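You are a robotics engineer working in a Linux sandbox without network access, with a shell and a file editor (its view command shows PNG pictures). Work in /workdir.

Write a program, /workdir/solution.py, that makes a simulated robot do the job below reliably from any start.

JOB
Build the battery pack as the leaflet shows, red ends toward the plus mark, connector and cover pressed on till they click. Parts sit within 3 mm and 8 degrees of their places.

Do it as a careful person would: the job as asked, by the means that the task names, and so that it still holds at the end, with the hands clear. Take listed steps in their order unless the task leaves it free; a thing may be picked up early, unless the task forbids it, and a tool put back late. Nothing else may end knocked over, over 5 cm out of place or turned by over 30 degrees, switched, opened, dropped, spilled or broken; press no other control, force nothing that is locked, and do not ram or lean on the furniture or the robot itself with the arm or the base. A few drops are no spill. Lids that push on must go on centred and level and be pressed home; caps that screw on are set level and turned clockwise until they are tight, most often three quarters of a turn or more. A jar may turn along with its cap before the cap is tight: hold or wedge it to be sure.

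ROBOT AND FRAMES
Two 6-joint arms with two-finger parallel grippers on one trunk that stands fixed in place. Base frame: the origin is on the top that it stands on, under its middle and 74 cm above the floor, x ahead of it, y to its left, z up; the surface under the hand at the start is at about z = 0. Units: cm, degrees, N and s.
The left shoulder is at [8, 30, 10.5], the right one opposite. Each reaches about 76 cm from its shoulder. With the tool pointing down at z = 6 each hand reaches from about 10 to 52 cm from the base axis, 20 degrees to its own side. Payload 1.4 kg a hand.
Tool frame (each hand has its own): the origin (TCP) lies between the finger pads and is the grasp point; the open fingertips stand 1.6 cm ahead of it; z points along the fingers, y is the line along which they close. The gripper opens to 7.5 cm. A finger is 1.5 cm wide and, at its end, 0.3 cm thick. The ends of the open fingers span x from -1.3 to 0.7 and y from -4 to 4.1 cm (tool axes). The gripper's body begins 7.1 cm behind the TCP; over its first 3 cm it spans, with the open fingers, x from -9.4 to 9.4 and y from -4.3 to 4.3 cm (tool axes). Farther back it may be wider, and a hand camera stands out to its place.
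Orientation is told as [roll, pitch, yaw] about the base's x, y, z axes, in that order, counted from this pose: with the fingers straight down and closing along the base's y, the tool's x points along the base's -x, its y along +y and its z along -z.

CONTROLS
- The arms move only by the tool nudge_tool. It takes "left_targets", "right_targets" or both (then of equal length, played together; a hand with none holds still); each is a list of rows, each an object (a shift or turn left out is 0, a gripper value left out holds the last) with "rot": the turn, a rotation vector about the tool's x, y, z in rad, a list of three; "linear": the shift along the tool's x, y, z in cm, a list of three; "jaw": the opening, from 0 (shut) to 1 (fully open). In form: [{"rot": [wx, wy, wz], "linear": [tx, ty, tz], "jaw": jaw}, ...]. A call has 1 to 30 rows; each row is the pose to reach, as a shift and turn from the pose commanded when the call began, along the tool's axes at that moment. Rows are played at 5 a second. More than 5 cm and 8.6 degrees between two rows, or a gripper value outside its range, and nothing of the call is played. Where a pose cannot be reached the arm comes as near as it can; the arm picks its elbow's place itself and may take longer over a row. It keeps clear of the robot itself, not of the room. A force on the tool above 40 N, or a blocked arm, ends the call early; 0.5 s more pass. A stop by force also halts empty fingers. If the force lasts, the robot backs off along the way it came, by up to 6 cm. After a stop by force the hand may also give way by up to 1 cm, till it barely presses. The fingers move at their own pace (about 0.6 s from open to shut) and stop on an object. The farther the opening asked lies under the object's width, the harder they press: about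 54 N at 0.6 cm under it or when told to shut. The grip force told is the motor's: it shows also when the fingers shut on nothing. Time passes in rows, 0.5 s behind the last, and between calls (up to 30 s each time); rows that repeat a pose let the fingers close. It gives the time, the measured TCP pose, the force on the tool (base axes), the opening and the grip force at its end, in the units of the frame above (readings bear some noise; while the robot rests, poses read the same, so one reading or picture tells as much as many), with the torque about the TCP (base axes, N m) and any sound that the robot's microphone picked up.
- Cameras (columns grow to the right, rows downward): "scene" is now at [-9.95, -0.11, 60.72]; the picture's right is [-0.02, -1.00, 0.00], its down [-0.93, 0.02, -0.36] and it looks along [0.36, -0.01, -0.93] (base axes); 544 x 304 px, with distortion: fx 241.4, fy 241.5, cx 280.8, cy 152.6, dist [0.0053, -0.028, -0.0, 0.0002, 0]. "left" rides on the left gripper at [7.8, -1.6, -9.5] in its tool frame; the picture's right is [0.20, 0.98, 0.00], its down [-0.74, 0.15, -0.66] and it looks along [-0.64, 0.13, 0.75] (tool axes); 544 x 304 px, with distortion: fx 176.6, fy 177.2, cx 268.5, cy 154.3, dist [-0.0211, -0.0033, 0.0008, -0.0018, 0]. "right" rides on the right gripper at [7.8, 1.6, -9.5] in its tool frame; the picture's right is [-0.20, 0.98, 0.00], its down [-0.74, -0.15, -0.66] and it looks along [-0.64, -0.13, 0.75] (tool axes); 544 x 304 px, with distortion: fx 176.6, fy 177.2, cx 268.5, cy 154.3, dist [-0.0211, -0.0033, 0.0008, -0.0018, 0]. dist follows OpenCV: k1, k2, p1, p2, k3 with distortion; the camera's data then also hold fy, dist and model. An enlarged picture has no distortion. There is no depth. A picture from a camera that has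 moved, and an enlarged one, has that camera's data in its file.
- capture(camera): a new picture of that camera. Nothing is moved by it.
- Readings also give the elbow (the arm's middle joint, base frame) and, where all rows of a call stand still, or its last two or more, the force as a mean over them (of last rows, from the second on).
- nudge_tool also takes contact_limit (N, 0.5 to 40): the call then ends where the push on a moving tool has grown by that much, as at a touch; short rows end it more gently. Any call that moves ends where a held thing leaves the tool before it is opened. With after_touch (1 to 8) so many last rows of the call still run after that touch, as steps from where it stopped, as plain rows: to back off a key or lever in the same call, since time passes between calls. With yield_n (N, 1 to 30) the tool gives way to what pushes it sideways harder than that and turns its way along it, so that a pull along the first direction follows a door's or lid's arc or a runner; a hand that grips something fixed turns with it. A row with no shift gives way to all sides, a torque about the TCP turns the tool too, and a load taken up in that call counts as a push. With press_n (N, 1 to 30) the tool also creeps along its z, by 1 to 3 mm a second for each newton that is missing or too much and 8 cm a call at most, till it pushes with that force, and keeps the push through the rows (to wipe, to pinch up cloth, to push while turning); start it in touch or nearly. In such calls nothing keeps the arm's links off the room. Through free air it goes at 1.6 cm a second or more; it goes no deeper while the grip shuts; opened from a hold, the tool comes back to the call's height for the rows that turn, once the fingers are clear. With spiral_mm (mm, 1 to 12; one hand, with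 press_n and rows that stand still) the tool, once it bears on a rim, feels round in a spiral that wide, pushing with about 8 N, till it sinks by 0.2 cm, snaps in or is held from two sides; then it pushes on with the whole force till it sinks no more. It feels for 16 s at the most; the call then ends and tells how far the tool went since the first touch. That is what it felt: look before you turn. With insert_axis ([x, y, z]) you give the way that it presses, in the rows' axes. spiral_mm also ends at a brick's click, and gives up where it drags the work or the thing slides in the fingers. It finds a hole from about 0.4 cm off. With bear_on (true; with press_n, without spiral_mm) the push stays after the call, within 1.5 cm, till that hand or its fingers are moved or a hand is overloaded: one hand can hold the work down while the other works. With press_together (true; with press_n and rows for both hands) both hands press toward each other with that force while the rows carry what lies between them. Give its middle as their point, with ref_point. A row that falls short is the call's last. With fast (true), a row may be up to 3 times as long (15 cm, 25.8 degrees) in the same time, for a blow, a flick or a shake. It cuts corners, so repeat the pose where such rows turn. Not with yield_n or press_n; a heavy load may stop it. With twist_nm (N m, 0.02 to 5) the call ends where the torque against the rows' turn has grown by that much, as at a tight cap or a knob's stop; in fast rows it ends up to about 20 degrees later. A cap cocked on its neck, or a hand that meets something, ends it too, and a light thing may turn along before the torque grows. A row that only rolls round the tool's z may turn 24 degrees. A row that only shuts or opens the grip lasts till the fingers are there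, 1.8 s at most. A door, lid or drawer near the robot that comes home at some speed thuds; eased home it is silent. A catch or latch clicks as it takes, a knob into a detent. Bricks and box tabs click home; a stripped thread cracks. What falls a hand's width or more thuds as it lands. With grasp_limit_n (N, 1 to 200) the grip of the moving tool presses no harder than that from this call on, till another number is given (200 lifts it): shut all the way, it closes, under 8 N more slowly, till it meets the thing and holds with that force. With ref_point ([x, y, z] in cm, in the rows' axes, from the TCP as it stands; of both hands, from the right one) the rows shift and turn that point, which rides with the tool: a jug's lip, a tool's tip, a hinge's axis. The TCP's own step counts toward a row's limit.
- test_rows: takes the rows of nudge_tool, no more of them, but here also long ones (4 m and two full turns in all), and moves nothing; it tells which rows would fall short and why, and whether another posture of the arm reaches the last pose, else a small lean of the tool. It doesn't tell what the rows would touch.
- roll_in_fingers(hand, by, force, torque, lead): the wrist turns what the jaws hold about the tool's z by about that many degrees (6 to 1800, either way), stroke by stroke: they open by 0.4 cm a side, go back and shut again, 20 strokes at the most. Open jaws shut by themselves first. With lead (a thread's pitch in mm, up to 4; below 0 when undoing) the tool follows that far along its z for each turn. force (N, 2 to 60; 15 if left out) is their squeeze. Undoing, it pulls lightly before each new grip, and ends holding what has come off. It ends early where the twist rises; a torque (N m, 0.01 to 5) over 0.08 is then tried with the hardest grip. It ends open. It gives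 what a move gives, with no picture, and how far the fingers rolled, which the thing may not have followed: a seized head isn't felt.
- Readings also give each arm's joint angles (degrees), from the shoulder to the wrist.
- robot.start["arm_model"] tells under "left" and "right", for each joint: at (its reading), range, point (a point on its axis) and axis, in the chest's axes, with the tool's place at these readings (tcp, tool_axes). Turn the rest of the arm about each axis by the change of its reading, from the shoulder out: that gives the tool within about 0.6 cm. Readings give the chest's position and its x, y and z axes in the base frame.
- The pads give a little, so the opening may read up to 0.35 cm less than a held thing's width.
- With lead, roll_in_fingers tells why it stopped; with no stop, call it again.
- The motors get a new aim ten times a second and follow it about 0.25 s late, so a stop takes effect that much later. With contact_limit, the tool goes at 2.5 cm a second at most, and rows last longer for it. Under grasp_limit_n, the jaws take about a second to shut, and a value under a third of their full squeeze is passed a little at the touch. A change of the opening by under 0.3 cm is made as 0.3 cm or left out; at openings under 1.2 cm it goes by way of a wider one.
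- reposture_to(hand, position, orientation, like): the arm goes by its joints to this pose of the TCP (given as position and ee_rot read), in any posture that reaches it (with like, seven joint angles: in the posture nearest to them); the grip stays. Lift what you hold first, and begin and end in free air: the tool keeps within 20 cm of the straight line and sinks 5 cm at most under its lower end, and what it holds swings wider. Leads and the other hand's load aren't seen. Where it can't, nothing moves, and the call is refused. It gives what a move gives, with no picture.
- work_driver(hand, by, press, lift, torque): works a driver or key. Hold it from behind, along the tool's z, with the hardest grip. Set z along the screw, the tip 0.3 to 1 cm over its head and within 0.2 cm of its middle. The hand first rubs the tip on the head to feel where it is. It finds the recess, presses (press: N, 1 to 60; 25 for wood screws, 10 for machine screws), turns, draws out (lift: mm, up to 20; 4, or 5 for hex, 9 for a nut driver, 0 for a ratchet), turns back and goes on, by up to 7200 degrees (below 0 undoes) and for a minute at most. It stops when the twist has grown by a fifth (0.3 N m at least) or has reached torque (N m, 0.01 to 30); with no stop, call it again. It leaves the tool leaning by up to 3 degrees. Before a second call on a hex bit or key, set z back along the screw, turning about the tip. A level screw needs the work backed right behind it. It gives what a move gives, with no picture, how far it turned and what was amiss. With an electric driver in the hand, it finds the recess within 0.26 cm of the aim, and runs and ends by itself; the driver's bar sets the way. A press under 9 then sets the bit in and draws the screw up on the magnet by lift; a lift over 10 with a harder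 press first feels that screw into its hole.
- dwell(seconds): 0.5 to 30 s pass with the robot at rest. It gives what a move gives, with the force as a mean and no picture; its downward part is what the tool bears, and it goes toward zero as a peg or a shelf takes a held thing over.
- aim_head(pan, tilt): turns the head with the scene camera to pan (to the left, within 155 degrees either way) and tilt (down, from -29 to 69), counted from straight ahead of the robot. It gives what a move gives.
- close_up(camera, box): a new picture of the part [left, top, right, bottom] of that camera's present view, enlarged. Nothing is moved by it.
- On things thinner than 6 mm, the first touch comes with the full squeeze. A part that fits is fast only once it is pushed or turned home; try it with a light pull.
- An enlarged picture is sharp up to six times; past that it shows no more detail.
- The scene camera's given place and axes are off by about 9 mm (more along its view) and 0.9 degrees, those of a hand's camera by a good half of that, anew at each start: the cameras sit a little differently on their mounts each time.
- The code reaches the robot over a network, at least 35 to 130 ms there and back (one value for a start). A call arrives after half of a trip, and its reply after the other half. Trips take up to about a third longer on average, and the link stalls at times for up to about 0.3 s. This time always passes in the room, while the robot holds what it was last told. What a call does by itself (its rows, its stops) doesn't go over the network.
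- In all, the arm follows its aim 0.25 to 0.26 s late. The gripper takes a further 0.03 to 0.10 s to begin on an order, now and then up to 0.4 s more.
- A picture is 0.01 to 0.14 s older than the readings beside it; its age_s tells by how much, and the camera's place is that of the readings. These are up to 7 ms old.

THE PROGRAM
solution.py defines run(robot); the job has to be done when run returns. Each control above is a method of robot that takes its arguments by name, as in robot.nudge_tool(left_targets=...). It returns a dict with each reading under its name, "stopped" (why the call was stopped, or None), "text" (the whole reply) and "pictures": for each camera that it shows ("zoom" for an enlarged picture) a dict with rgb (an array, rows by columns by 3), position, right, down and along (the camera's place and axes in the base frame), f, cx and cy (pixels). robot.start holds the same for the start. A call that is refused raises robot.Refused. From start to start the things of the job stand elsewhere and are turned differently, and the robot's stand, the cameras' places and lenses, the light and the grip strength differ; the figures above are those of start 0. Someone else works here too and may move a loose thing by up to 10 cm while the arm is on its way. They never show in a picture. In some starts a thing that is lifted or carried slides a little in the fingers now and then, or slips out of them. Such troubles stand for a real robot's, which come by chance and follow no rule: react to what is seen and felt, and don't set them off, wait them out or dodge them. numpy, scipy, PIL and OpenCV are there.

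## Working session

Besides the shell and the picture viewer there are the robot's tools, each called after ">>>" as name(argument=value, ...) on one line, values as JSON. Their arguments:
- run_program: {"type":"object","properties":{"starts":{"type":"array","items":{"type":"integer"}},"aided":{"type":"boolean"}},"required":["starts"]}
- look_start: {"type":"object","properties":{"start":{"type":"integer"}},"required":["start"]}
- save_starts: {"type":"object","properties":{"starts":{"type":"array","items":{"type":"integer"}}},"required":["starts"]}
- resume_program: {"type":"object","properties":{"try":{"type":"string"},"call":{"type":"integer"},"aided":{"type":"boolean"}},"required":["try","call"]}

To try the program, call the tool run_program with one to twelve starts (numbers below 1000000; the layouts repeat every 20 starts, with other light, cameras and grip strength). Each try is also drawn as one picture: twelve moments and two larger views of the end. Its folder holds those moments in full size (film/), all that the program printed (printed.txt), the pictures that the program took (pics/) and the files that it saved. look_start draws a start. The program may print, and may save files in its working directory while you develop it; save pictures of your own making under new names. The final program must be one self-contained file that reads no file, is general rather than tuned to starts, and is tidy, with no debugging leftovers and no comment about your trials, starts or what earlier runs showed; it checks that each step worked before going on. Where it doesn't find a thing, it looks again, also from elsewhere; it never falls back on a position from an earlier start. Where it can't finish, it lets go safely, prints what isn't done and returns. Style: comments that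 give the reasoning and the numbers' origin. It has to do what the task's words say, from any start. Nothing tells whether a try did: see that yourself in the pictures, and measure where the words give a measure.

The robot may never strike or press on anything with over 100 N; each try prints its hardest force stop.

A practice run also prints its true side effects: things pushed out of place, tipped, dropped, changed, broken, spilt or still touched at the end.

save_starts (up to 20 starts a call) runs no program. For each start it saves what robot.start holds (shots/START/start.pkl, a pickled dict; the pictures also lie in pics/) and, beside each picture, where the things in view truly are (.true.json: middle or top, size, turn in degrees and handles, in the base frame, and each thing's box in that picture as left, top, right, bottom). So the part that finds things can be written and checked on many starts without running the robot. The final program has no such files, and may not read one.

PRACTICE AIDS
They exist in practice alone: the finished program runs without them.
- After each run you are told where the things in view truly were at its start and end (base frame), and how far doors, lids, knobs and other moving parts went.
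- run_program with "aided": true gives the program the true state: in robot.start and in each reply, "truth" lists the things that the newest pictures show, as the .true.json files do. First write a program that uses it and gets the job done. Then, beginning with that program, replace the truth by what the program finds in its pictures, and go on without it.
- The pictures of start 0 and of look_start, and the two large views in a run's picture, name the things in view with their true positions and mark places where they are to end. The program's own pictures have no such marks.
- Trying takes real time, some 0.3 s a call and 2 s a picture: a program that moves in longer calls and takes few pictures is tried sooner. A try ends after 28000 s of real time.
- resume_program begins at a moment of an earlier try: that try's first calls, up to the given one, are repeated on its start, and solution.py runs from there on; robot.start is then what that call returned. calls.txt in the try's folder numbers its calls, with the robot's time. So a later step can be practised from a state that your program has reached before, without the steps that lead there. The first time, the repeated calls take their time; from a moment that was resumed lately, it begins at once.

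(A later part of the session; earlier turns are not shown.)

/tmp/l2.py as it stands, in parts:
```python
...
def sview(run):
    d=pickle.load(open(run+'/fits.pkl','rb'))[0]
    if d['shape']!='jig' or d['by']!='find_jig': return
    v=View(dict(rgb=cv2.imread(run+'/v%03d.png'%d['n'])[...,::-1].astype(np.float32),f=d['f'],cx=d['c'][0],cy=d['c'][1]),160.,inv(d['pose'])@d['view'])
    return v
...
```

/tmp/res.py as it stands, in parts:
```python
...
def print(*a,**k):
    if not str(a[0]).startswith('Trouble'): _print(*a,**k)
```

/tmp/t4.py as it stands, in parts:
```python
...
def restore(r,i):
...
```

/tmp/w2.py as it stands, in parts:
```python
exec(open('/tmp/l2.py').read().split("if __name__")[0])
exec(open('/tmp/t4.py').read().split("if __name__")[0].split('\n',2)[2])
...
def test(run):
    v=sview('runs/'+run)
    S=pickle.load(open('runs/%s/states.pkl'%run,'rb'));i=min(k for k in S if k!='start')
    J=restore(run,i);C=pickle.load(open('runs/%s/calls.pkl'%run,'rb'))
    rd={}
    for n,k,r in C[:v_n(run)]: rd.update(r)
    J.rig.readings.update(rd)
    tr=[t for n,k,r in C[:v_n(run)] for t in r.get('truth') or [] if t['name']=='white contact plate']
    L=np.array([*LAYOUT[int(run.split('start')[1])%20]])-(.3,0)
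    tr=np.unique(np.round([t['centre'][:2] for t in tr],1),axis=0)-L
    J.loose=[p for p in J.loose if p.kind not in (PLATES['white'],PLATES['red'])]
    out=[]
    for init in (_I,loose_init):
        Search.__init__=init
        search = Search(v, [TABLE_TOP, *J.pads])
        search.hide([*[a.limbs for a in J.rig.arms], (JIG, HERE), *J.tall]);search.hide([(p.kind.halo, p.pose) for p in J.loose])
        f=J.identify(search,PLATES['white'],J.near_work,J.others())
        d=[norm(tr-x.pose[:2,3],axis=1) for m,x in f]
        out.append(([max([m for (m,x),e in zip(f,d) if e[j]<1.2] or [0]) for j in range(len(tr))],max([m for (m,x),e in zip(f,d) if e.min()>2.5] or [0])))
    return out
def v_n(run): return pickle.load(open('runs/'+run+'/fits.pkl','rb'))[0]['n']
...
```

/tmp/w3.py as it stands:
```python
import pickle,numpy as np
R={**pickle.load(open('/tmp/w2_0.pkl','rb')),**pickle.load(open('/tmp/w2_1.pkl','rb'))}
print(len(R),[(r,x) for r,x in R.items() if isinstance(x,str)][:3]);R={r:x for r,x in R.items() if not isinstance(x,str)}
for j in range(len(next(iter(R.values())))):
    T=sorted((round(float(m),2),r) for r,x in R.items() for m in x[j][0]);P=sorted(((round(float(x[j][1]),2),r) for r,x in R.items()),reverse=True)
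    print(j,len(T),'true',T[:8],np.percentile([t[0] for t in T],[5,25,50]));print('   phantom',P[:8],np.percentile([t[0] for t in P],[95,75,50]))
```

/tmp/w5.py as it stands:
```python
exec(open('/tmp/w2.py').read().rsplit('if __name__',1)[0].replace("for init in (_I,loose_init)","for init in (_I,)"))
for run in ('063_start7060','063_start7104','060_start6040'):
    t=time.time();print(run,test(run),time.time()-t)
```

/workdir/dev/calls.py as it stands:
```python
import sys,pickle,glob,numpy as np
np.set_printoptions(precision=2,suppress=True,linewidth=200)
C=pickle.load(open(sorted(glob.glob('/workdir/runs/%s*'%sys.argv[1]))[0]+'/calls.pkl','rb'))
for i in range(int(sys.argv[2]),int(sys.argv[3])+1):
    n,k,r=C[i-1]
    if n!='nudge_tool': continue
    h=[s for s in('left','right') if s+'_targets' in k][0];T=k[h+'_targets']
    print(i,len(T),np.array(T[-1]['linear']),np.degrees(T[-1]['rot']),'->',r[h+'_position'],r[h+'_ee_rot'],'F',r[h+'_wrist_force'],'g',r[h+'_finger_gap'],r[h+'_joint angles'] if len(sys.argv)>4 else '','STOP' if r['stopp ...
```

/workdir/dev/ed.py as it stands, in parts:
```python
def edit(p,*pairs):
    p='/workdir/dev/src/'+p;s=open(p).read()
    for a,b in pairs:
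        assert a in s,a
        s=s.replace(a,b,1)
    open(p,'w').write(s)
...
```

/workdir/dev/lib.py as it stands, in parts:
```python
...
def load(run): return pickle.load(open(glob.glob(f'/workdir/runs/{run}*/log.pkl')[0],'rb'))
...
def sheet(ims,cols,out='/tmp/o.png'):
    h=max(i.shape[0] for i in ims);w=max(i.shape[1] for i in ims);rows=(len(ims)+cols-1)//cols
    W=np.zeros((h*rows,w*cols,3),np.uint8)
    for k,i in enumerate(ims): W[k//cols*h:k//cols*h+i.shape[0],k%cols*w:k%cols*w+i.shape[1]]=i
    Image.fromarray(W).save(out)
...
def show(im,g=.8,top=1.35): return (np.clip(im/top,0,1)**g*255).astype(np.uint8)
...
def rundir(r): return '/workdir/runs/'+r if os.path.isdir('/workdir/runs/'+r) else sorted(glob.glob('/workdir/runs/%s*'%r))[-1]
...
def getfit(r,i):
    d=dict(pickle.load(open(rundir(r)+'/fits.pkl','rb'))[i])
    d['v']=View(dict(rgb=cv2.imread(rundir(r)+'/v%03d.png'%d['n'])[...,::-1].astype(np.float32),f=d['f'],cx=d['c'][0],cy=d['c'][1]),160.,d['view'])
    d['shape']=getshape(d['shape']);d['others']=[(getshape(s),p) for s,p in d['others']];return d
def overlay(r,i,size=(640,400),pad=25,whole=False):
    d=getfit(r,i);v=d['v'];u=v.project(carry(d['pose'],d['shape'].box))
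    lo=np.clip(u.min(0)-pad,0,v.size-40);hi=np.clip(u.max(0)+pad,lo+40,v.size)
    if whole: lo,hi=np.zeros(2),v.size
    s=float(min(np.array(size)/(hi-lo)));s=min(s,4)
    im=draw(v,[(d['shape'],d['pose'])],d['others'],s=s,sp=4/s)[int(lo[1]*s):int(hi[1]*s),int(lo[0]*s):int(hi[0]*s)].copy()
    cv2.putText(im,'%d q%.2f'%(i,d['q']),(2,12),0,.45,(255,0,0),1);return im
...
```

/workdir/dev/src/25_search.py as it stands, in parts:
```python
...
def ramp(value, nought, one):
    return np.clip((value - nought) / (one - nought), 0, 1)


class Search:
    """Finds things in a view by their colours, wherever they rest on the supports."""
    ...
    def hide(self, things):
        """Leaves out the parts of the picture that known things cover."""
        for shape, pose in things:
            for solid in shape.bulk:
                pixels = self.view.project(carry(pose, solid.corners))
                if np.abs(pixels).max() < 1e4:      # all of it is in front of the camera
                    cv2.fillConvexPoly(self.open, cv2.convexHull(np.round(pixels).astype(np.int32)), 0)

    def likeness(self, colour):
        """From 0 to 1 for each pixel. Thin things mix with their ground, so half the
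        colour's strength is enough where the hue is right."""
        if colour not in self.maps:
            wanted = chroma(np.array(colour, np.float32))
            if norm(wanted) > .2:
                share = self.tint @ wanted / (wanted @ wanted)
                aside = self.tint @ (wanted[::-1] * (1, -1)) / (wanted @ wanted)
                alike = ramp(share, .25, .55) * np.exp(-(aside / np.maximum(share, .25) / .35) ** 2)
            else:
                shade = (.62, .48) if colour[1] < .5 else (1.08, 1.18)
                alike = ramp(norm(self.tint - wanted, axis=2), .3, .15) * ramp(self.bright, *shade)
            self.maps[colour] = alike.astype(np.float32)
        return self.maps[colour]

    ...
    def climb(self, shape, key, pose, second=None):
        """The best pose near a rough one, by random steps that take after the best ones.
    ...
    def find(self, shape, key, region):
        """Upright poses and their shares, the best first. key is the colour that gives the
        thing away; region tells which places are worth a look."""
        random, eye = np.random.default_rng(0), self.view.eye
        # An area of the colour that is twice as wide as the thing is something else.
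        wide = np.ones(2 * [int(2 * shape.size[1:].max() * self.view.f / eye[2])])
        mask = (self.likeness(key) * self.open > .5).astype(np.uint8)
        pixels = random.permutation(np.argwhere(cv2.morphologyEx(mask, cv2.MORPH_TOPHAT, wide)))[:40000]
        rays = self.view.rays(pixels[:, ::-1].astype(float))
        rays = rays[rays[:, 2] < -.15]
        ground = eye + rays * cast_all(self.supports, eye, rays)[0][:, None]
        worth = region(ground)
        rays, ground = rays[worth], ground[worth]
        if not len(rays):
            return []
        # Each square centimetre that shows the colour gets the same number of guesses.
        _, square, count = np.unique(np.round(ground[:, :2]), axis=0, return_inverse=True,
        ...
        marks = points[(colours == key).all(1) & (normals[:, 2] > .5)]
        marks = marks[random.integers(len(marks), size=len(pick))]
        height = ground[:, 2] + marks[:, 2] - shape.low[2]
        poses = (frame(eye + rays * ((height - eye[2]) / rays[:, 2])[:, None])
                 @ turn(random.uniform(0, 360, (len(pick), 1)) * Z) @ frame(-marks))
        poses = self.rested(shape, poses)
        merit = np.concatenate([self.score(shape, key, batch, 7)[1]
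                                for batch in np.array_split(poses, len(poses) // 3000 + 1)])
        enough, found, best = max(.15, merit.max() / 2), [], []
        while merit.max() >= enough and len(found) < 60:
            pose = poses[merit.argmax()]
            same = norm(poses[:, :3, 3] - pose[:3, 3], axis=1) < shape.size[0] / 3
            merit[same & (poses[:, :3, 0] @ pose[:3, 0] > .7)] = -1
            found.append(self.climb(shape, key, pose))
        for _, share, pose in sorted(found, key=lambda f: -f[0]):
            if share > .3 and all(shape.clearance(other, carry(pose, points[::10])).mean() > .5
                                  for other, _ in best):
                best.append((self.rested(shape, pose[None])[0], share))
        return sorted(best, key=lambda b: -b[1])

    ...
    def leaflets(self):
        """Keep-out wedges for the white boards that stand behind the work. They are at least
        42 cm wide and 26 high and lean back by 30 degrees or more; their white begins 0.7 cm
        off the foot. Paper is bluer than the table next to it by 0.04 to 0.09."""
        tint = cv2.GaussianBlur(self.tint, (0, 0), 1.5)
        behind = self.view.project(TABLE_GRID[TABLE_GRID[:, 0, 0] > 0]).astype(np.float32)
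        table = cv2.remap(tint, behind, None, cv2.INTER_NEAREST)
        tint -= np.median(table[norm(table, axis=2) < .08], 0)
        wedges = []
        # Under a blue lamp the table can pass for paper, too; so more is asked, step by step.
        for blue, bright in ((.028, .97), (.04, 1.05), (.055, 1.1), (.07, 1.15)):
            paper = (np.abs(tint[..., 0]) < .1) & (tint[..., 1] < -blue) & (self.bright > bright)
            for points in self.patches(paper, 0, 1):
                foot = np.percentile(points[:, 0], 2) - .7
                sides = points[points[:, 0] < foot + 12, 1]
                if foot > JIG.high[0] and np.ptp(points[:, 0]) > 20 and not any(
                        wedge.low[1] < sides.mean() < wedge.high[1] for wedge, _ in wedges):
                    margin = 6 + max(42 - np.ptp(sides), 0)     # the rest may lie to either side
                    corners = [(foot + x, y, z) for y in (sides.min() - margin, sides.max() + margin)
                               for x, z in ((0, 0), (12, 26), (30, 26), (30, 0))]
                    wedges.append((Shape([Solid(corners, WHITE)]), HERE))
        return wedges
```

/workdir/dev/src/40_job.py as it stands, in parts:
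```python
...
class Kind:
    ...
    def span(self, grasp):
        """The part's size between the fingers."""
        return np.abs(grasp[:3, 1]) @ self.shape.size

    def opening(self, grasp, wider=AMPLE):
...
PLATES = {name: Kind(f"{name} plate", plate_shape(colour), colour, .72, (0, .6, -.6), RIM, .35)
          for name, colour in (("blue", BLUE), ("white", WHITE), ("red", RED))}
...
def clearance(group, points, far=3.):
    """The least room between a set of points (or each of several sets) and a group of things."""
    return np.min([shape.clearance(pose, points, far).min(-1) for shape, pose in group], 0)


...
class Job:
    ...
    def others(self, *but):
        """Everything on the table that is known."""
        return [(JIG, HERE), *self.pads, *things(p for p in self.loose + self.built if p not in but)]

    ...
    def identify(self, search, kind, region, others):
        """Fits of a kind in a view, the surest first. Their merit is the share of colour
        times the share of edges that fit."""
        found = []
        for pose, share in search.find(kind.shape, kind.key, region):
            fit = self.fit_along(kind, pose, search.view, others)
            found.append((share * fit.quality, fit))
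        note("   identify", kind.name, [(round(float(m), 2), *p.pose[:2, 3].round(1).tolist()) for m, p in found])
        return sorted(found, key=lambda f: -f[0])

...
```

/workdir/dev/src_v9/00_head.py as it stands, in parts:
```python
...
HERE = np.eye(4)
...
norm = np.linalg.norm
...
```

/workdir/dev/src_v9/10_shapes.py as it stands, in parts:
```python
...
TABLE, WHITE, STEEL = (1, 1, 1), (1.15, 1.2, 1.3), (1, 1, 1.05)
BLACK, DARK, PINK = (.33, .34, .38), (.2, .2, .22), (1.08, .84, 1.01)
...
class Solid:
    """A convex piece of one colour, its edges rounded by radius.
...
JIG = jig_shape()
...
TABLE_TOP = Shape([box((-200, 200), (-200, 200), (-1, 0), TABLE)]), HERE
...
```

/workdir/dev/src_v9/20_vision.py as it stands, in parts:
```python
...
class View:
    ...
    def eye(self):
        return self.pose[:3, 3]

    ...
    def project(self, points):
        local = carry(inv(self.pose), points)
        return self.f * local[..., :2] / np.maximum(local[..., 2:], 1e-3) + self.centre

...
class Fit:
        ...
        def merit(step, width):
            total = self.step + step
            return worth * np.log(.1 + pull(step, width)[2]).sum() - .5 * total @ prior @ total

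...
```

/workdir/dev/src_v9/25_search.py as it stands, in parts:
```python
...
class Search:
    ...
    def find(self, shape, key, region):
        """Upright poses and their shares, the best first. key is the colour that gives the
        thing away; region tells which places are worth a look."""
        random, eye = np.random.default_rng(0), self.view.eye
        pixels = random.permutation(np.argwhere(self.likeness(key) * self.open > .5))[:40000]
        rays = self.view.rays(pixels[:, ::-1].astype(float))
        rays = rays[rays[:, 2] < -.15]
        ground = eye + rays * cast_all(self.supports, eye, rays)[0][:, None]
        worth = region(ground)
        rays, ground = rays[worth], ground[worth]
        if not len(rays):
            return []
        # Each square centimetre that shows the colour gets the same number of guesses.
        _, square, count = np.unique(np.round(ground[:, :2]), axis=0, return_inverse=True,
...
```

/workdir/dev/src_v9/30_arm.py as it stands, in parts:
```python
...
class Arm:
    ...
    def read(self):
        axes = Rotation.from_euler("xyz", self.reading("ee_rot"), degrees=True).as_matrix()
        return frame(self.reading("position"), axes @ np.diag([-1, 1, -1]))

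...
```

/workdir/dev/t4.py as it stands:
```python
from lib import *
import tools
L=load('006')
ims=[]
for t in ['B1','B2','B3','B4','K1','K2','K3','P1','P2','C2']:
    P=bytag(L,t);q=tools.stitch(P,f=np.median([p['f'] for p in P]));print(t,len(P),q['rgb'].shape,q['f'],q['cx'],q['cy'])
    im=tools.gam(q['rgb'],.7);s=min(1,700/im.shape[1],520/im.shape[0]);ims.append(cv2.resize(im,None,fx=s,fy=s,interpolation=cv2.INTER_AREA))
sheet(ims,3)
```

View /tmp/o.png

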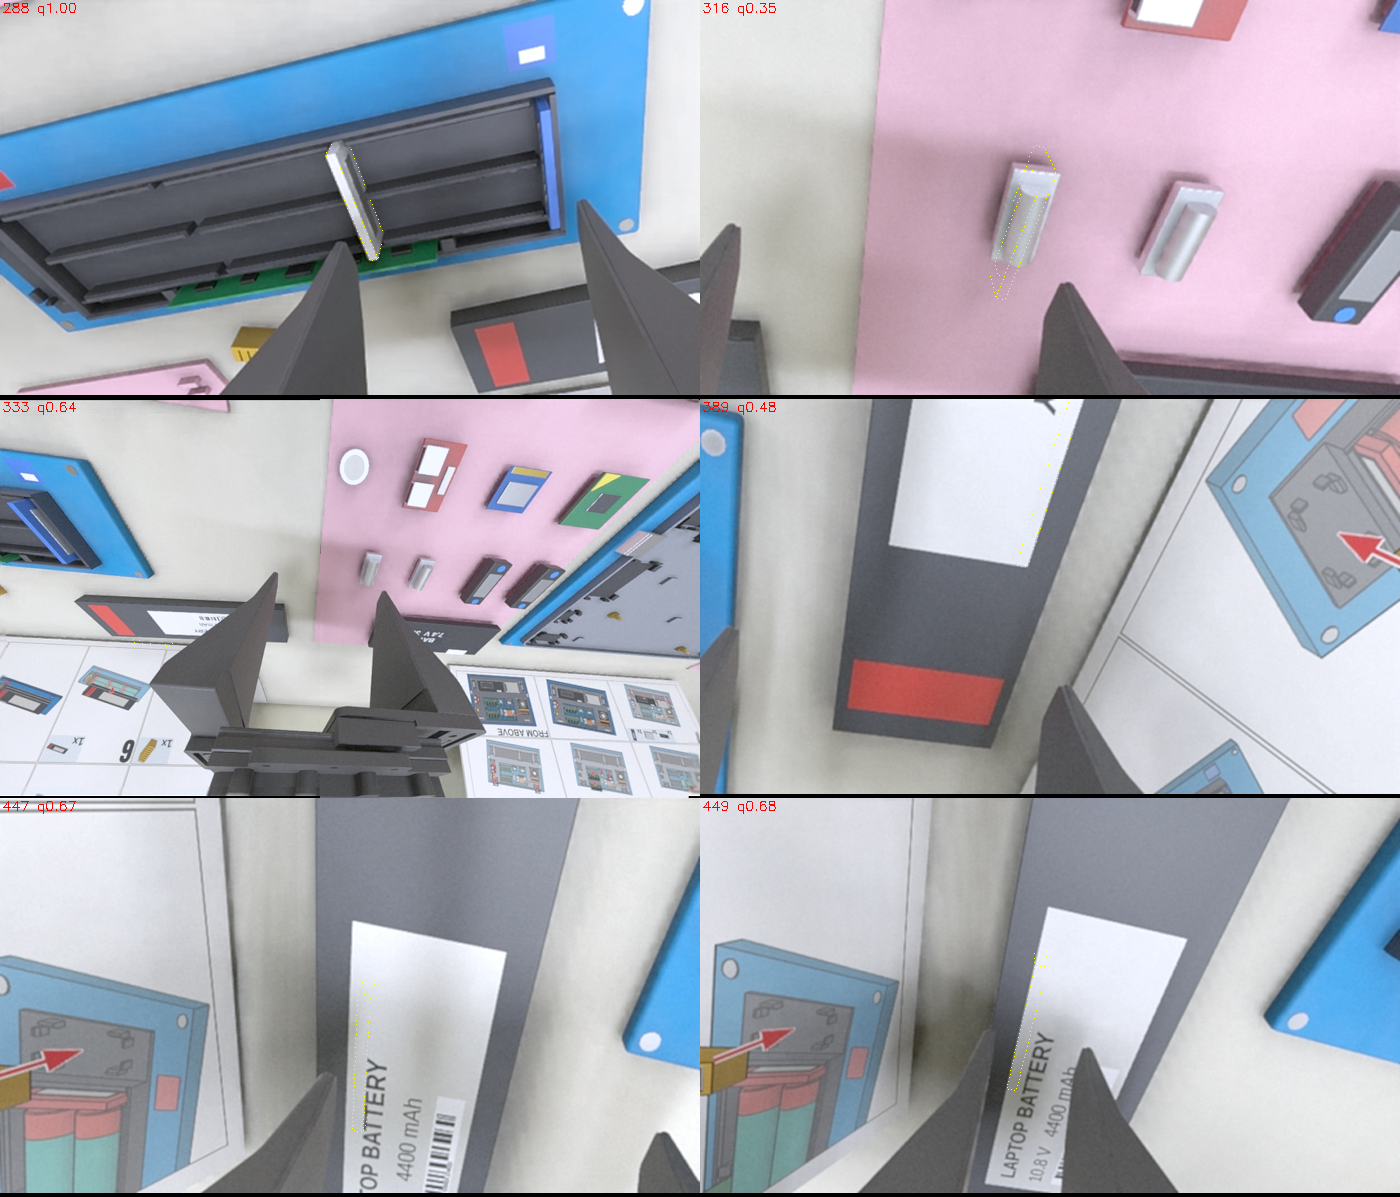

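```bash
cd /workdir && cat > /tmp/c6.py <<'E'
exec(open('/workdir/dev/lib.py').read())
r='064_start7060'
F=pickle.load(open(rundir(r)+'/fits.pkl','rb'))
ids=[]
for n in (641,645,683,687,723,765,810,814):
    c=[i for i,d in enumerate(F) if abs(d['n']-n)<=1 and d['shape']=='cover']
    if c: ids.append(c[0])
sheet([overlay(r,i,(520,300),whole=True) for i in ids],3)
c=pickle.load(open(rundir(r)+'/calls.pkl','rb'));last=None
for n in range(150,830):
    for t in c[n][2].get('truth') or []:
        if 'cover' in t['name'] and (t['centre'],t['yaw'])!=last: last=t['centre'],t['yaw'];print(n,*last,end='; ')
E
python3 /tmp/c6.py; python3 dev/calls.py 064_start7060 642 649 | cut -c1-220;  python3 dev/calls.py 064_start7060 684 689 | cut -c1-220
```

```text
150 [38.7, 16.5, 0.6] -87.0; 198 [37.4, 16.4, 0.6] -84.0; 221 [35.5, 15.6, 0.6] -82.0; 222 [35.5, 15.6, 0.6] -81.0; 244 [36.0, 15.8, 0.6] -82.0; 265 [36.2, 15.8, 0.6] -83.0; 266 [35.8, 15.8, 0.6] -81.0; 287 [35.9, 15.5, 0.6] -81.0; 288 [35.6, 16.8, 0.6] -81.0; 310 [35.3, 16.8, 0.6] -80.0; 311 [35.4, 16.9, 0.6] -81.0; 643 [35.5, 16.8, 0.6] -81.0; 645 [35.3, 16.9, 5.2] -81.0; 646 [34.4, 12.0, 1.1] -79.0; 687 [34.2, 12.1, 5.1] -79.0; 688 [34.2, 12.1, 8.4] -79.0; 689 [34.2, 12.1, 8.5] -79.0; 690 [34.8, 12.1, 1.1] -73.0; 726 [34.7, 12.1, 1.3] -73.0; 728 [34.5, 12.1, 5.3] -73.0; 729 [34.6, 12.1, 8.8] -72.0; 731 [34.1, 12.1, 1.1] -66.0; 768 [34.2, 12.2, 1.2] -65.0; 770 [34.3, 11.6, 2.8] -65.0; 771 [34.6, 11.3, 1.1] -67.0; 814 [34.5, 11.2, 5.0] -67.0; 815 [28.0, 0.2, 5.1] -89.0; 817 [28.1, 0.2, 4.2] -89.0; 819 [28.2, 0.2, 4.2] -90.0; 820 [28.2, 0.1, 4.1] -90.0; 821 [28.2, 0.1, 4.2] -90.0; 822 [28.3, 0.1, 3.3] -90.0; 823 [28.5, 0.1, 3.3] -90.0; 825 [28.3, 0.0, 2.9] -89.0; 642 3 [-0.05 -0.01  1.18] [-0.03 -0.24 -0.13] -> [35.44, 17.16,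 2.36] [1.8, -0.5, -83.5] F [0.3, 0.8, 0.1] g 7.16  
643 2 [ 0.05 -0.    0.16] [0.1  0.24 0.13] -> [35.45, 17.17, 2.17] [1.7, -0.5, -83.5] F [-0.9, 0.2, 0.7] g 7.16  
644 2 [-0.  0.  0.] [0. 0. 0.] -> [35.46, 17.23, 2.11] [1.7, -0.3, -83.8] F [0.4, 0.2, -0.1] g 5.83  
646 5 [ 0.01  0.14 -5.09] [0. 0. 0.] -> [35.33, 17.34, 6.77] [1.1, 0.3, -83.8] F [-1.1, 1.1, -1.9] g 5.83  
647 10 [-16.2   -9.18  -0.22] [ 0.35 -1.49  8.97] -> [33.27, 8.84, 7.13] [1.4, -0.5, -88.1] F [2.3, -1.4, 0.0] g 0.0  STOP
649 3 [-0.03  0.08 -3.09] [-0.  0. -0.] -> [33.27, 8.86, 9.85] [1.0, 0.0, -88.0] F [-0.3, 1.7, -1.7] g 0.0  
684 3 [-0.02 -0.    1.2 ] [-0.07 -0.19 -0.07] -> [33.46, 17.33, 2.82] [1.7, -0.7, -81.7] F [0.9, -0.5, 1.0] g 7.19  
685 2 [ 0.02 -0.04  0.13] [0.07 0.12 0.07] -> [33.44, 17.3, 2.73] [1.7, -0.8, -81.7] F [0.3, 0.2, 0.0] g 7.19  
686 2 [ 0.  0. -0.] [-0.  0. -0.] -> [33.45, 17.37, 2.69] [1.7, -0.7, -81.8] F [0.8, -0.4, 0.6] g 5.89  
688 4 [-0.03  0.12 -4.5 ] [-0.  0. -0.] -> [33.23, 17.42, 6.74] [1.0, -0.1, -81.9] F [0.1, 1.0, -1.2] g 5.89  
689 3 [-0.02  0.09 -3.42] [-0.  0. -0.] -> [33.35, 17.52, 10.1] [1.0, -0.1, -81.8] F [-0.3, 0.6, -2.3] g 5.89  
```

View /tmp/o.png

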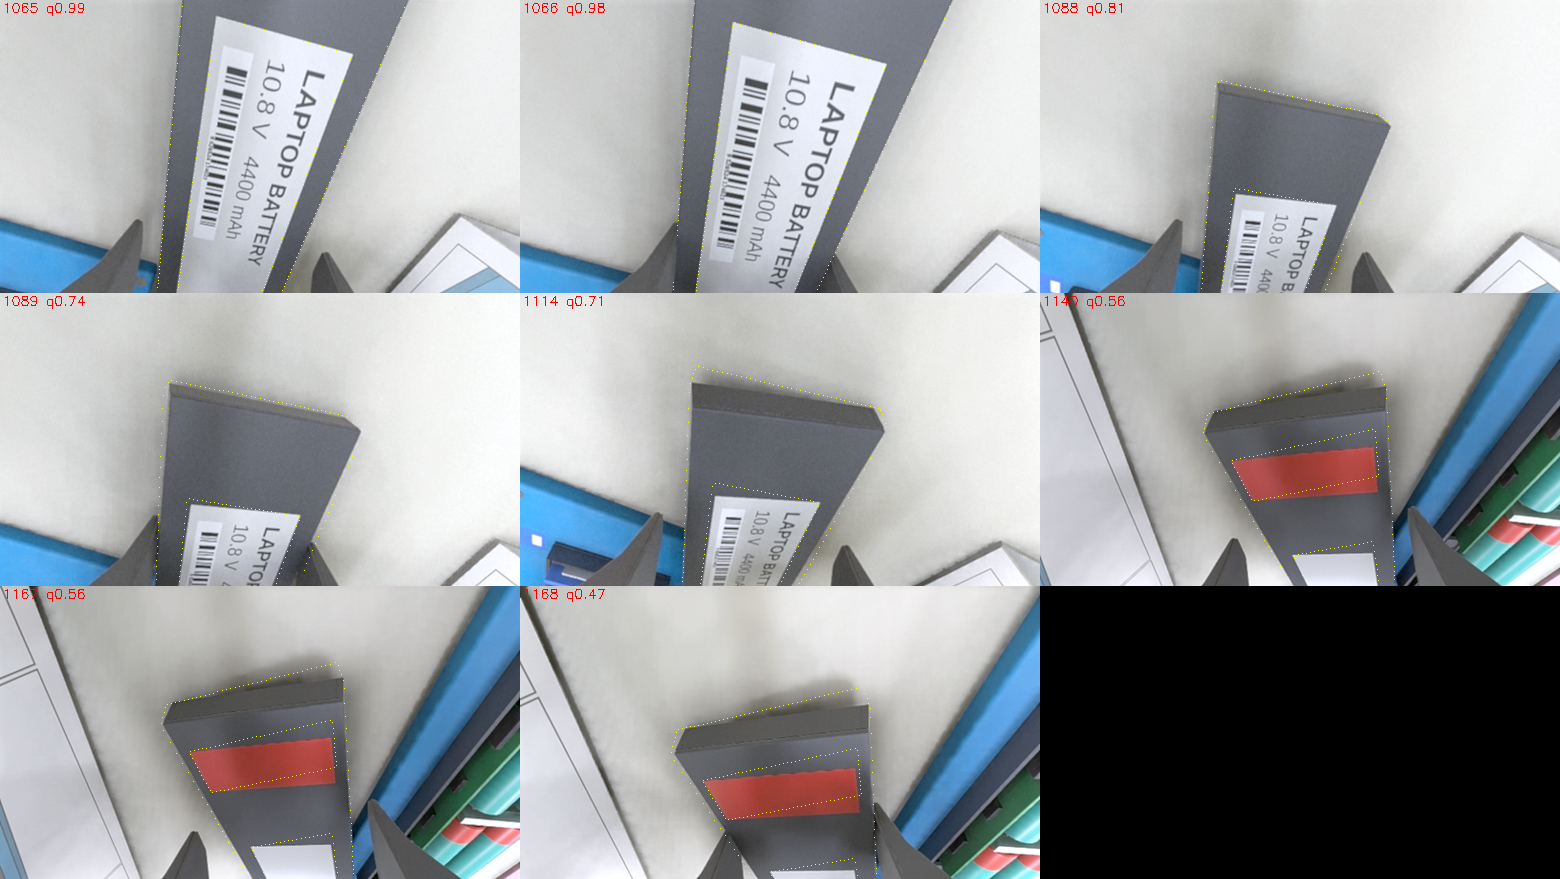

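```bash
cd /workdir && cat dev/src/00_head.py | head -90; grep -n "WHITE" dev/src/1*.py dev/src/20*.py; grep -n -A12 "def cover_shape" dev/src/10_shapes.py; grep -n -B1 -A12 "^TABLE" dev/src/10_shapes.py
```

```text
"""Builds the battery pack: board, four contact plates, six cells, connector, cover.

The seats leave about half a millimetre of play and the arms are read some millimetres
wrong, so nothing is placed by the readings alone. Shape models of the jig and the parts
are fitted to the edges in enlarged pictures; the hand camera then tells where the held
part stands over its seat, and the arm is corrected until both agree.

All poses are 4 x 4 matrices in the jig's frame: origin on the table under the middle of
the case, z up, y along the case toward the minus mark. Units: cm, degrees, N.
"""
import contextlib
import functools
import itertools
import re

import cv2
import numpy as np
from scipy.optimize import linear_sum_assignment
from scipy.spatial import ConvexHull
from scipy.spatial.distance import cdist
from scipy.spatial.transform import Rotation

X, Y, Z = np.eye(3)
HERE = np.eye(4)
inv = np.linalg.inv
norm = np.linalg.norm


class Trouble(Exception):
    """A step didn't come out as it should; it may have left a part lying anyhow."""

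    def __init__(self, message, stray=None):
        super().__init__(message)
        self.stray = stray


# ---------------------------------------------------------------------------- geometry

def frame(at=(0, 0, 0), axes=np.eye(3)):
    """The pose (or stack of poses) with this origin and these axes as columns."""
    pose = np.tile(np.eye(4), np.broadcast_shapes(np.shape(at)[:-1], np.shape(axes)[:-2]) + (1, 1))
    pose[..., :3, :3], pose[..., :3, 3] = axes, at
    return pose


def turn(vector):
    """The pose that turns by this rotation vector."""
    return frame(axes=Rotation.from_rotvec(np.radians(vector)).as_matrix())


def carry(pose, points):
    """Points of a pose's frame, told in the frame around it."""
    if pose.ndim == 3:
        return points @ pose[:, :3, :3].transpose(0, 2, 1) + pose[:, None, :3, 3]
    return points @ pose[:3, :3].T + pose[:3, 3]


def shifted(pose, by):
    """The pose moved by a vector of the frame around it."""
    return frame(by) @ pose


def displaced(step, pivot):
    """The motion that shifts by step[:3] and turns by step[3:], in and about a pivot pose."""
    return pivot @ frame(step[:3]) @ turn(step[3:]) @ inv(pivot)


def between(a, b):
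    """Shift and turn, in the outer frame's axes, that bring pose a to pose b."""
    turning = Rotation.from_matrix((b @ inv(a))[..., :3, :3]).as_rotvec(degrees=True)
    return np.concatenate([b[..., :3, 3] - a[..., :3, 3], turning], -1)


def moved(pose, step):
    """The pose shifted and turned (about its own origin) in the outer frame's axes."""
    step = np.asarray(step, float)
    return frame(pose[..., :3, 3] + step[..., :3], (turn(step[..., 3:]) @ pose)[..., :3, :3])


def unit(v):
    return v / np.maximum(norm(v, axis=-1, keepdims=True), 1e-9)


def angle(a, b):
    return np.degrees(np.arccos(np.clip(unit(a) @ unit(b), -1, 1)))

dev/src/10_shapes.py:5:TABLE, WHITE, STEEL = (1, 1, 1), (1.15, 1.2, 1.3), (1, 1, 1.05)
dev/src/10_shapes.py:160:              box((-3.946, -3.546), (10.257, 11.091), ink, WHITE, is_print=True),
dev/src/10_shapes.py:210:                  box((-8, 4.03), (-2.005, 2.005), (.6, .605), WHITE, is_print=True),
208:def cover_shape():
209-    return Shape([centred((22.4, 5.89, 1.2), BLACK, radius=.04, plain=True),
210-                  box((-8, 4.03), (-2.005, 2.005), (.6, .605), WHITE, is_print=True),
211-                  box((8.02, 10.03), (-2.51, 2.51), (.6, .605), RED, is_print=True)])
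212-
213-
214-JIG = jig_shape()
215-CASE = Shape([solid for solid in JIG.solids if tuple(solid.colour) == BLACK])
216-BED = Shape([solid for solid in JIG.solids if solid not in CASE.solids])
217-TABLE_TOP = Shape([box((-200, 200), (-200, 200), (-1, 0), TABLE)]), HERE
218-
219-
220-# The hand in its tool frame, measured from its own camera's pictures at several openings.
4-# Colours of upward faces as the cameras show them, with the table counted as 1, 1, 1.
5:TABLE, WHITE, STEEL = (1, 1, 1), (1.15, 1.2, 1.3), (1, 1, 1.05)
6-BLACK, DARK, PINK = (.33, .34, .38), (.2, .2, .22), (1.08, .84, 1.01)
7-JIG_BLUE, BLUE, RED = (.2, .6, 1), (.35, .5, 1.04), (1.02, .32, .31)
8-TEAL, GREEN, YELLOW, OCHRE = (.32, .85, .85), (.33, .58, .44), (1.15, .88, .25), (.6, .45, .13)
9-
10-
11-class Solid:
12-    """A convex piece of one colour, its edges rounded by radius.
13-
14-    A print lies flat on another piece and hides nothing; a plain piece shows its outline only.
15-    """
16-
17-    def __init__(self, corners, colour, radius=0., is_print=False, plain=False):
--
216-BED = Shape([solid for solid in JIG.solids if solid not in CASE.solids])
217:TABLE_TOP = Shape([box((-200, 200), (-200, 200), (-1, 0), TABLE)]), HERE
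218-
219-
220-# The hand in its tool frame, measured from its own camera's pictures at several openings.
221-TIP, TIP_X = 1.6, (-.85, .25)
222-TIP_MIDDLE = np.array([np.mean(TIP_X), 0, TIP])
223-
224-
225-def finger_section(side, gap, height, inner, outer):
226-    """Corners of a finger at a height over its tip; the far edge leans back by 41 degrees."""
227-    return [(x, side * (gap / 2 + y + .03 * height), TIP - height)
228-            for x in (TIP_X[0] - .87 * height, TIP_X[1] + .01 * height) for y in (inner, outer)]
229-
```

```bash
cd /workdir && python3 - <<'E'
exec(open('/workdir/dev/ed.py').read())
edit('10_shapes.py',("TABLE, WHITE, STEEL = (1, 1, 1), (1.15, 1.2, 1.3), (1, 1, 1.05)","TABLE, WHITE, PAPER, STEEL = (1, 1, 1), (1.15, 1.2, 1.3), (1.15, 1.2, 1.28), (1, 1, 1.05)"),
("(.6, .605), WHITE, is_print","(.6, .605), PAPER, is_print"))
edit('25_search.py',('''        # An area of the colour that is twice as wide as the thing is something else.
        wide = np.ones(2 * [int(2 * shape.size[1:].max() * self.view.f / eye[2])])
        mask = (self.likeness(key) * self.open > .5).astype(np.uint8)
        pixels = random.permutation(np.argwhere(cv2.morphologyEx(mask, cv2.MORPH_TOPHAT, wide)))[:40000]
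''','''        pixels = random.permutation(np.argwhere(self.likeness(key) * self.open > .5))[:40000]
'''),('''                shade = (.62, .48) if colour[1] < .5 else (1.08, 1.18)
                alike = ramp(norm(self.tint - wanted, axis=2), .3, .15) * ramp(self.bright, *shade)
''','''                bright, shade = self.bright, (.62, .48) if colour[1] < .5 else (1.08, 1.18)
                if colour == WHITE:
                    # A plate is 1.8 cm wide at most; what is wider is paper, or table in a lamp's light.
                    wide = np.ones(2 * [int(2.7 * self.view.f / self.view.eye[2])])
                    bright = bright / np.maximum(cv2.morphologyEx(bright, cv2.MORPH_OPEN, wide), 1)
                alike = ramp(norm(self.tint - wanted, axis=2), .3, .15) * ramp(bright, *shade)
'''),('''        enough, found, best = max(.15, merit.max() / 2), [], []
        while merit.max() >= enough and len(found) < 60:
            pose = poses[merit.argmax()]
            same = norm(poses[:, :3, 3] - pose[:3, 3], axis=1) < shape.size[0] / 3
            merit[same & (poses[:, :3, 0] @ pose[:3, 0] > .7)] = -1
            found.append(self.climb(shape, key, pose))
''','''        merit[merit < max(.15, merit.max() / 2)] = -np.inf
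        found, best = [], []
        while merit.max() > -np.inf and len(found) < 30:
            pose = poses[merit.argmax()]
            apart = norm(poses[:, :3, 3] - pose[:3, 3], axis=1) / shape.size[0]
            merit[(apart < 1 / 3) & (poses[:, :3, 0] @ pose[:3, 0] > .7)] = -np.inf
            merit[apart < 1.5] -= .05       # so that one cluttered spot doesn't use up all tries
            found.append(self.climb(shape, key, pose))
'''),("Solid(corners, WHITE)","Solid(corners, PAPER)"))
edit('40_job.py',('''        return np.abs(grasp[:3, 1]) @ self.shape.size
''','''        return self.shape.size[np.abs(grasp[:3, 1]).argmax()]
'''))
E
python3 /tmp/w5.py
sed -i 's/for init in (_I,loose_init)/for init in (_I,)/' /tmp/w2.py; export OMP_NUM_THREADS=1; (python3 /tmp/w2.py 0 & python3 /tmp/w2.py 1; wait); python3 /tmp/w3.py
```

```text
063_start7060 [([np.float64(0.6519324042919009), np.float64(0.5484008890226836)], np.float64(0.286248096569804))] 8.580557107925415
063_start7104 [([np.float64(0.617996224791741), np.float64(0.5481267807914201)], np.float64(0.06673193762191883))] 2.299847364425659
060_start6040 [([np.float64(0.6923055472947515), np.float64(0.5456461636687476)], np.float64(0.334746153278253))] 5.060490369796753
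180 []
0 360 true [(0.0, '052_start3013'), (0.0, '062_start7002'), (0.0, '062_start7060'), (0.0, '062_start7060'), (0.43, '062_start7040'), (0.45, '050_start1003'), (0.45, '051_start1003'), (0.45, '056_start5017')] [0.48 0.56 0.65]
   phantom [(0.76, '062_start7060'), (0.63, '050_start1020'), (0.5, '054_start5008'), (0.41, '055_start5008'), (0.33, '060_start6040'), (0.32, '063_start7110'), (0.31, '064_start7118'), (0.31, '064_start7060')] [0.3005 0.18   0.145 ]
```

```bash
cd /workdir && grep -h -m1 "identify white" runs/052_start3013/notes.txt runs/062_start7002/notes.txt runs/050_start1020/notes.txt | cut -c1-260; cat > /tmp/w6.py <<'E'
exec(open('/tmp/w2.py').read().rsplit('if __name__',1)[0])
ims=[]
for run in ('062_start7002','052_start3013','050_start1020'):
    v=sview('runs/'+run);S=pickle.load(open('runs/%s/states.pkl'%run,'rb'));i=min(k for k in S if k!='start')
    J=restore(run,i);C=pickle.load(open('runs/%s/calls.pkl'%run,'rb'));rd={}
    for n,k,r in C[:v_n(run)]: rd.update(r)
    J.rig.readings.update(rd);J.loose=[p for p in J.loose if p.kind not in (PLATES['white'],PLATES['red'])]
    s = Search(v, [TABLE_TOP, *J.pads])
    s.hide([*[a.limbs for a in J.rig.arms], (JIG, HERE), *J.tall]);s.hide([(p.kind.halo, p.pose) for p in J.loose])
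    print(run,[(round(float(m),2),*f.pose[:2,3].round(1).tolist()) for m,f in J.identify(s,PLATES['white'],J.near_work,J.others())][:6])
    print([(round(float(sh),2),*p[:2,3].round(1).tolist()) for p,sh in s.find(PLATES['white'].shape,WHITE,J.near_work)])
    u=v.project(np.array([(-5,0,0),(-18,-28,0),(-18,0,0),(-5,-28,0)]));lo=u.min(0).astype(int);hi=u.max(0).astype(int)
    ims+=[cv2.resize(i[lo[1]:hi[1],lo[0]:hi[0]],None,fx=1.5,fy=1.5) for i in (show(v.image),(np.dstack([s.likeness(WHITE),s.likeness(PAPER),s.open*.4])*255).astype(np.uint8))]
sheet(ims,2)
E
python3 /tmp/w6.py
```

```text
[15]    identify white plate [(0.54, -11.2, -6.7), (0.61, -12.4, -22.2), (0.23, -43.3, 18.9), (0.04, -42.0, 24.0), (0.19, -43.4, 23.0), (0.05, -42.6, 21.8), (0.05, 12.1, -2.9), (0.04, 10.8, -6.2), (0.07, 11.9, -3.3)]
[15]    identify white plate [(0.58, -11.2, -6.8), (0.7, -12.3, -22.1), (0.08, -7.2, 38.8), (0.11, -9.2, 31.8), (0.11, -6.2, 32.6), (0.11, -8.1, 32.2), (0.07, -8.6, 33.2), (0.08, -6.4, 31.6), (0.08, -7.9, 33.5)]
[15]    identify white plate [(0.63, 20.8, -19.9), (0.67, -12.4, -22.1), (0.61, 24.9, -20.7), (0.52, -12.4, -6.6), (0.58, 26.3, -20.9), (0.56, 20.6, -19.8), (0.25, 27.5, -19.2), (0.11, 22.5, -19.3), (0.09, -6.8, 32.0)]
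062_start7002 [(0.71, -12.3, -22.1), (0.58, -11.2, -6.8), (0.14, -8.3, 32.3), (0.12, -7.9, 31.7), (0.11, -7.2, 31.6), (0.11, -6.4, 31.7)]
[(0.82, -12.2, -6.6), (0.82, -12.2, -22.1), (0.42, -9.1, 38.9), (0.37, -8.3, 33.7), (0.37, -8.7, 31.2), (0.37, -6.2, 32.0), (0.37, -9.2, 32.6), (0.37, -6.4, 33.0), (0.37, -6.0, 38.8), (0.32, -7.1, 33.7), (0.3, -8.9, 33.3)]
052_start3013 [(0.62, -12.4, -22.2), (0.59, -14.2, -6.7), (0.16, -43.3, 18.9), (0.14, -7.4, 31.5), (0.13, -8.1, 32.2), (0.11, -5.8, 33.0)]
[(0.83, -12.1, -6.5), (0.8, -12.3, -22.1), (0.58, -43.2, 18.1), (0.38, -6.2, 32.8), (0.38, -7.5, 33.7), (0.38, -8.7, 31.1), (0.37, -9.3, 32.2), (0.37, -6.2, 32.2), (0.37, -9.1, 33.0), (0.37, -7.1, 30.9), (0.36, -9.0, 38.7)]
050_start1020 [(0.67, -12.4, -22.1), (0.63, 21.9, -20.1), (0.62, 23.0, -20.3), (0.58, 27.6, -21.2), (0.53, -12.4, -6.6), (0.47, 29.9, -21.7)]
[(0.86, 21.1, -20.2), (0.85, -12.3, -22.1), (0.83, 23.3, -20.7), (0.83, -12.4, -6.6), (0.79, 26.0, -21.3), (0.64, 31.1, -22.4), (0.54, -7.8, 37.2), (0.54, -6.9, 39.2), (0.47, -9.2, 33.1)]
```

View /tmp/o.png

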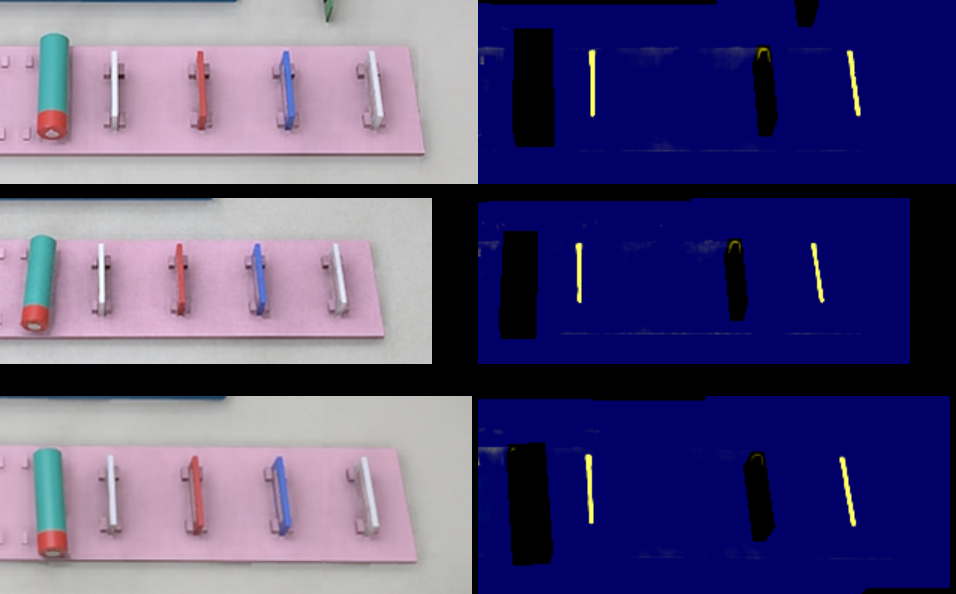

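```bash
cd /workdir && python3 - <<'E'
exec(open('/workdir/dev/ed.py').read())
edit('40_job.py',('''            found.append((share * fit.quality, fit))
        note("   identify"''','''            if clearance(others, fit.pose[None, :3, 3]) > -.1:      # not inside another thing
                found.append((share * fit.quality, fit))
        note("   identify"'''))
E
cat > /tmp/w7.py <<'E'
exec(open('/workdir/dev/lib.py').read())
note=lambda *a:None
J=Job.__new__(Job);k=int(sys.argv[1]);R=[];t=time.time();K=PLATES['white']
for r in [os.path.basename(r) for r in sorted(glob.glob('runs/0[56]*_start*'))][::-1][k::2]:
    if time.time()-t>420: break
    F=pickle.load(open(rundir(r)+'/fits.pkl','rb'));seen=set()
    notes=open(rundir(r)+'/notes.txt').read()
    for i,d in enumerate(F):
        if d['shape']=='white plate' and abs(d['spread'][0]-.5)<.01 and d['n'] not in seen:
            seen.add(d['n']);d=getfit(r,i)
            m=re.search(r'\[%d\] +identify white plate (.*)'%d['n'],notes)
            if not m: continue
            old=max([x[0] for x in eval(m[1])] or [0])
            pads=[o for o in d['others'] if tuple(o[0].solids[0].colour)==PINK]
            s=Search(d['v'],[TABLE_TOP,*pads]);s.hide(d['others'][:1])
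            f=J.identify(s,K,lambda p:K.shape.clearance(d['guess'],p)<2,d['others'])
            R.append((r,d['n'],old,round(float(f[0][0]),2) if f else 0))
pickle.dump(R,open('/tmp/w7_%d.pkl'%k,'wb'))
E
export OMP_NUM_THREADS=1; (python3 /tmp/w7.py 0 & python3 /tmp/w7.py 1; wait); python3 - <<'E'
import pickle,numpy as np
R=pickle.load(open('/tmp/w7_0.pkl','rb'))+pickle.load(open('/tmp/w7_1.pkl','rb'))
a=np.array([r[2:] for r in R if '7060' not in r[0]]);print(len(a),np.percentile(a,[2,5,25,50],axis=0).T,np.percentile(a[:,1]-a[:,0],[1,5,50,95,99]))
print([r for r in R if abs(r[2]-r[3])>.15])
E
```

```text
357 [[0.    0.308 0.47  0.56 ]
 [0.    0.306 0.47  0.56 ]] [-0.08 -0.03  0.    0.03  0.05]
[('062_start7060', 125, 0.61, 0.27), ('062_start7060', 183, 0.62, 0), ('062_start7060', 271, 0.35, 0.07)]
```

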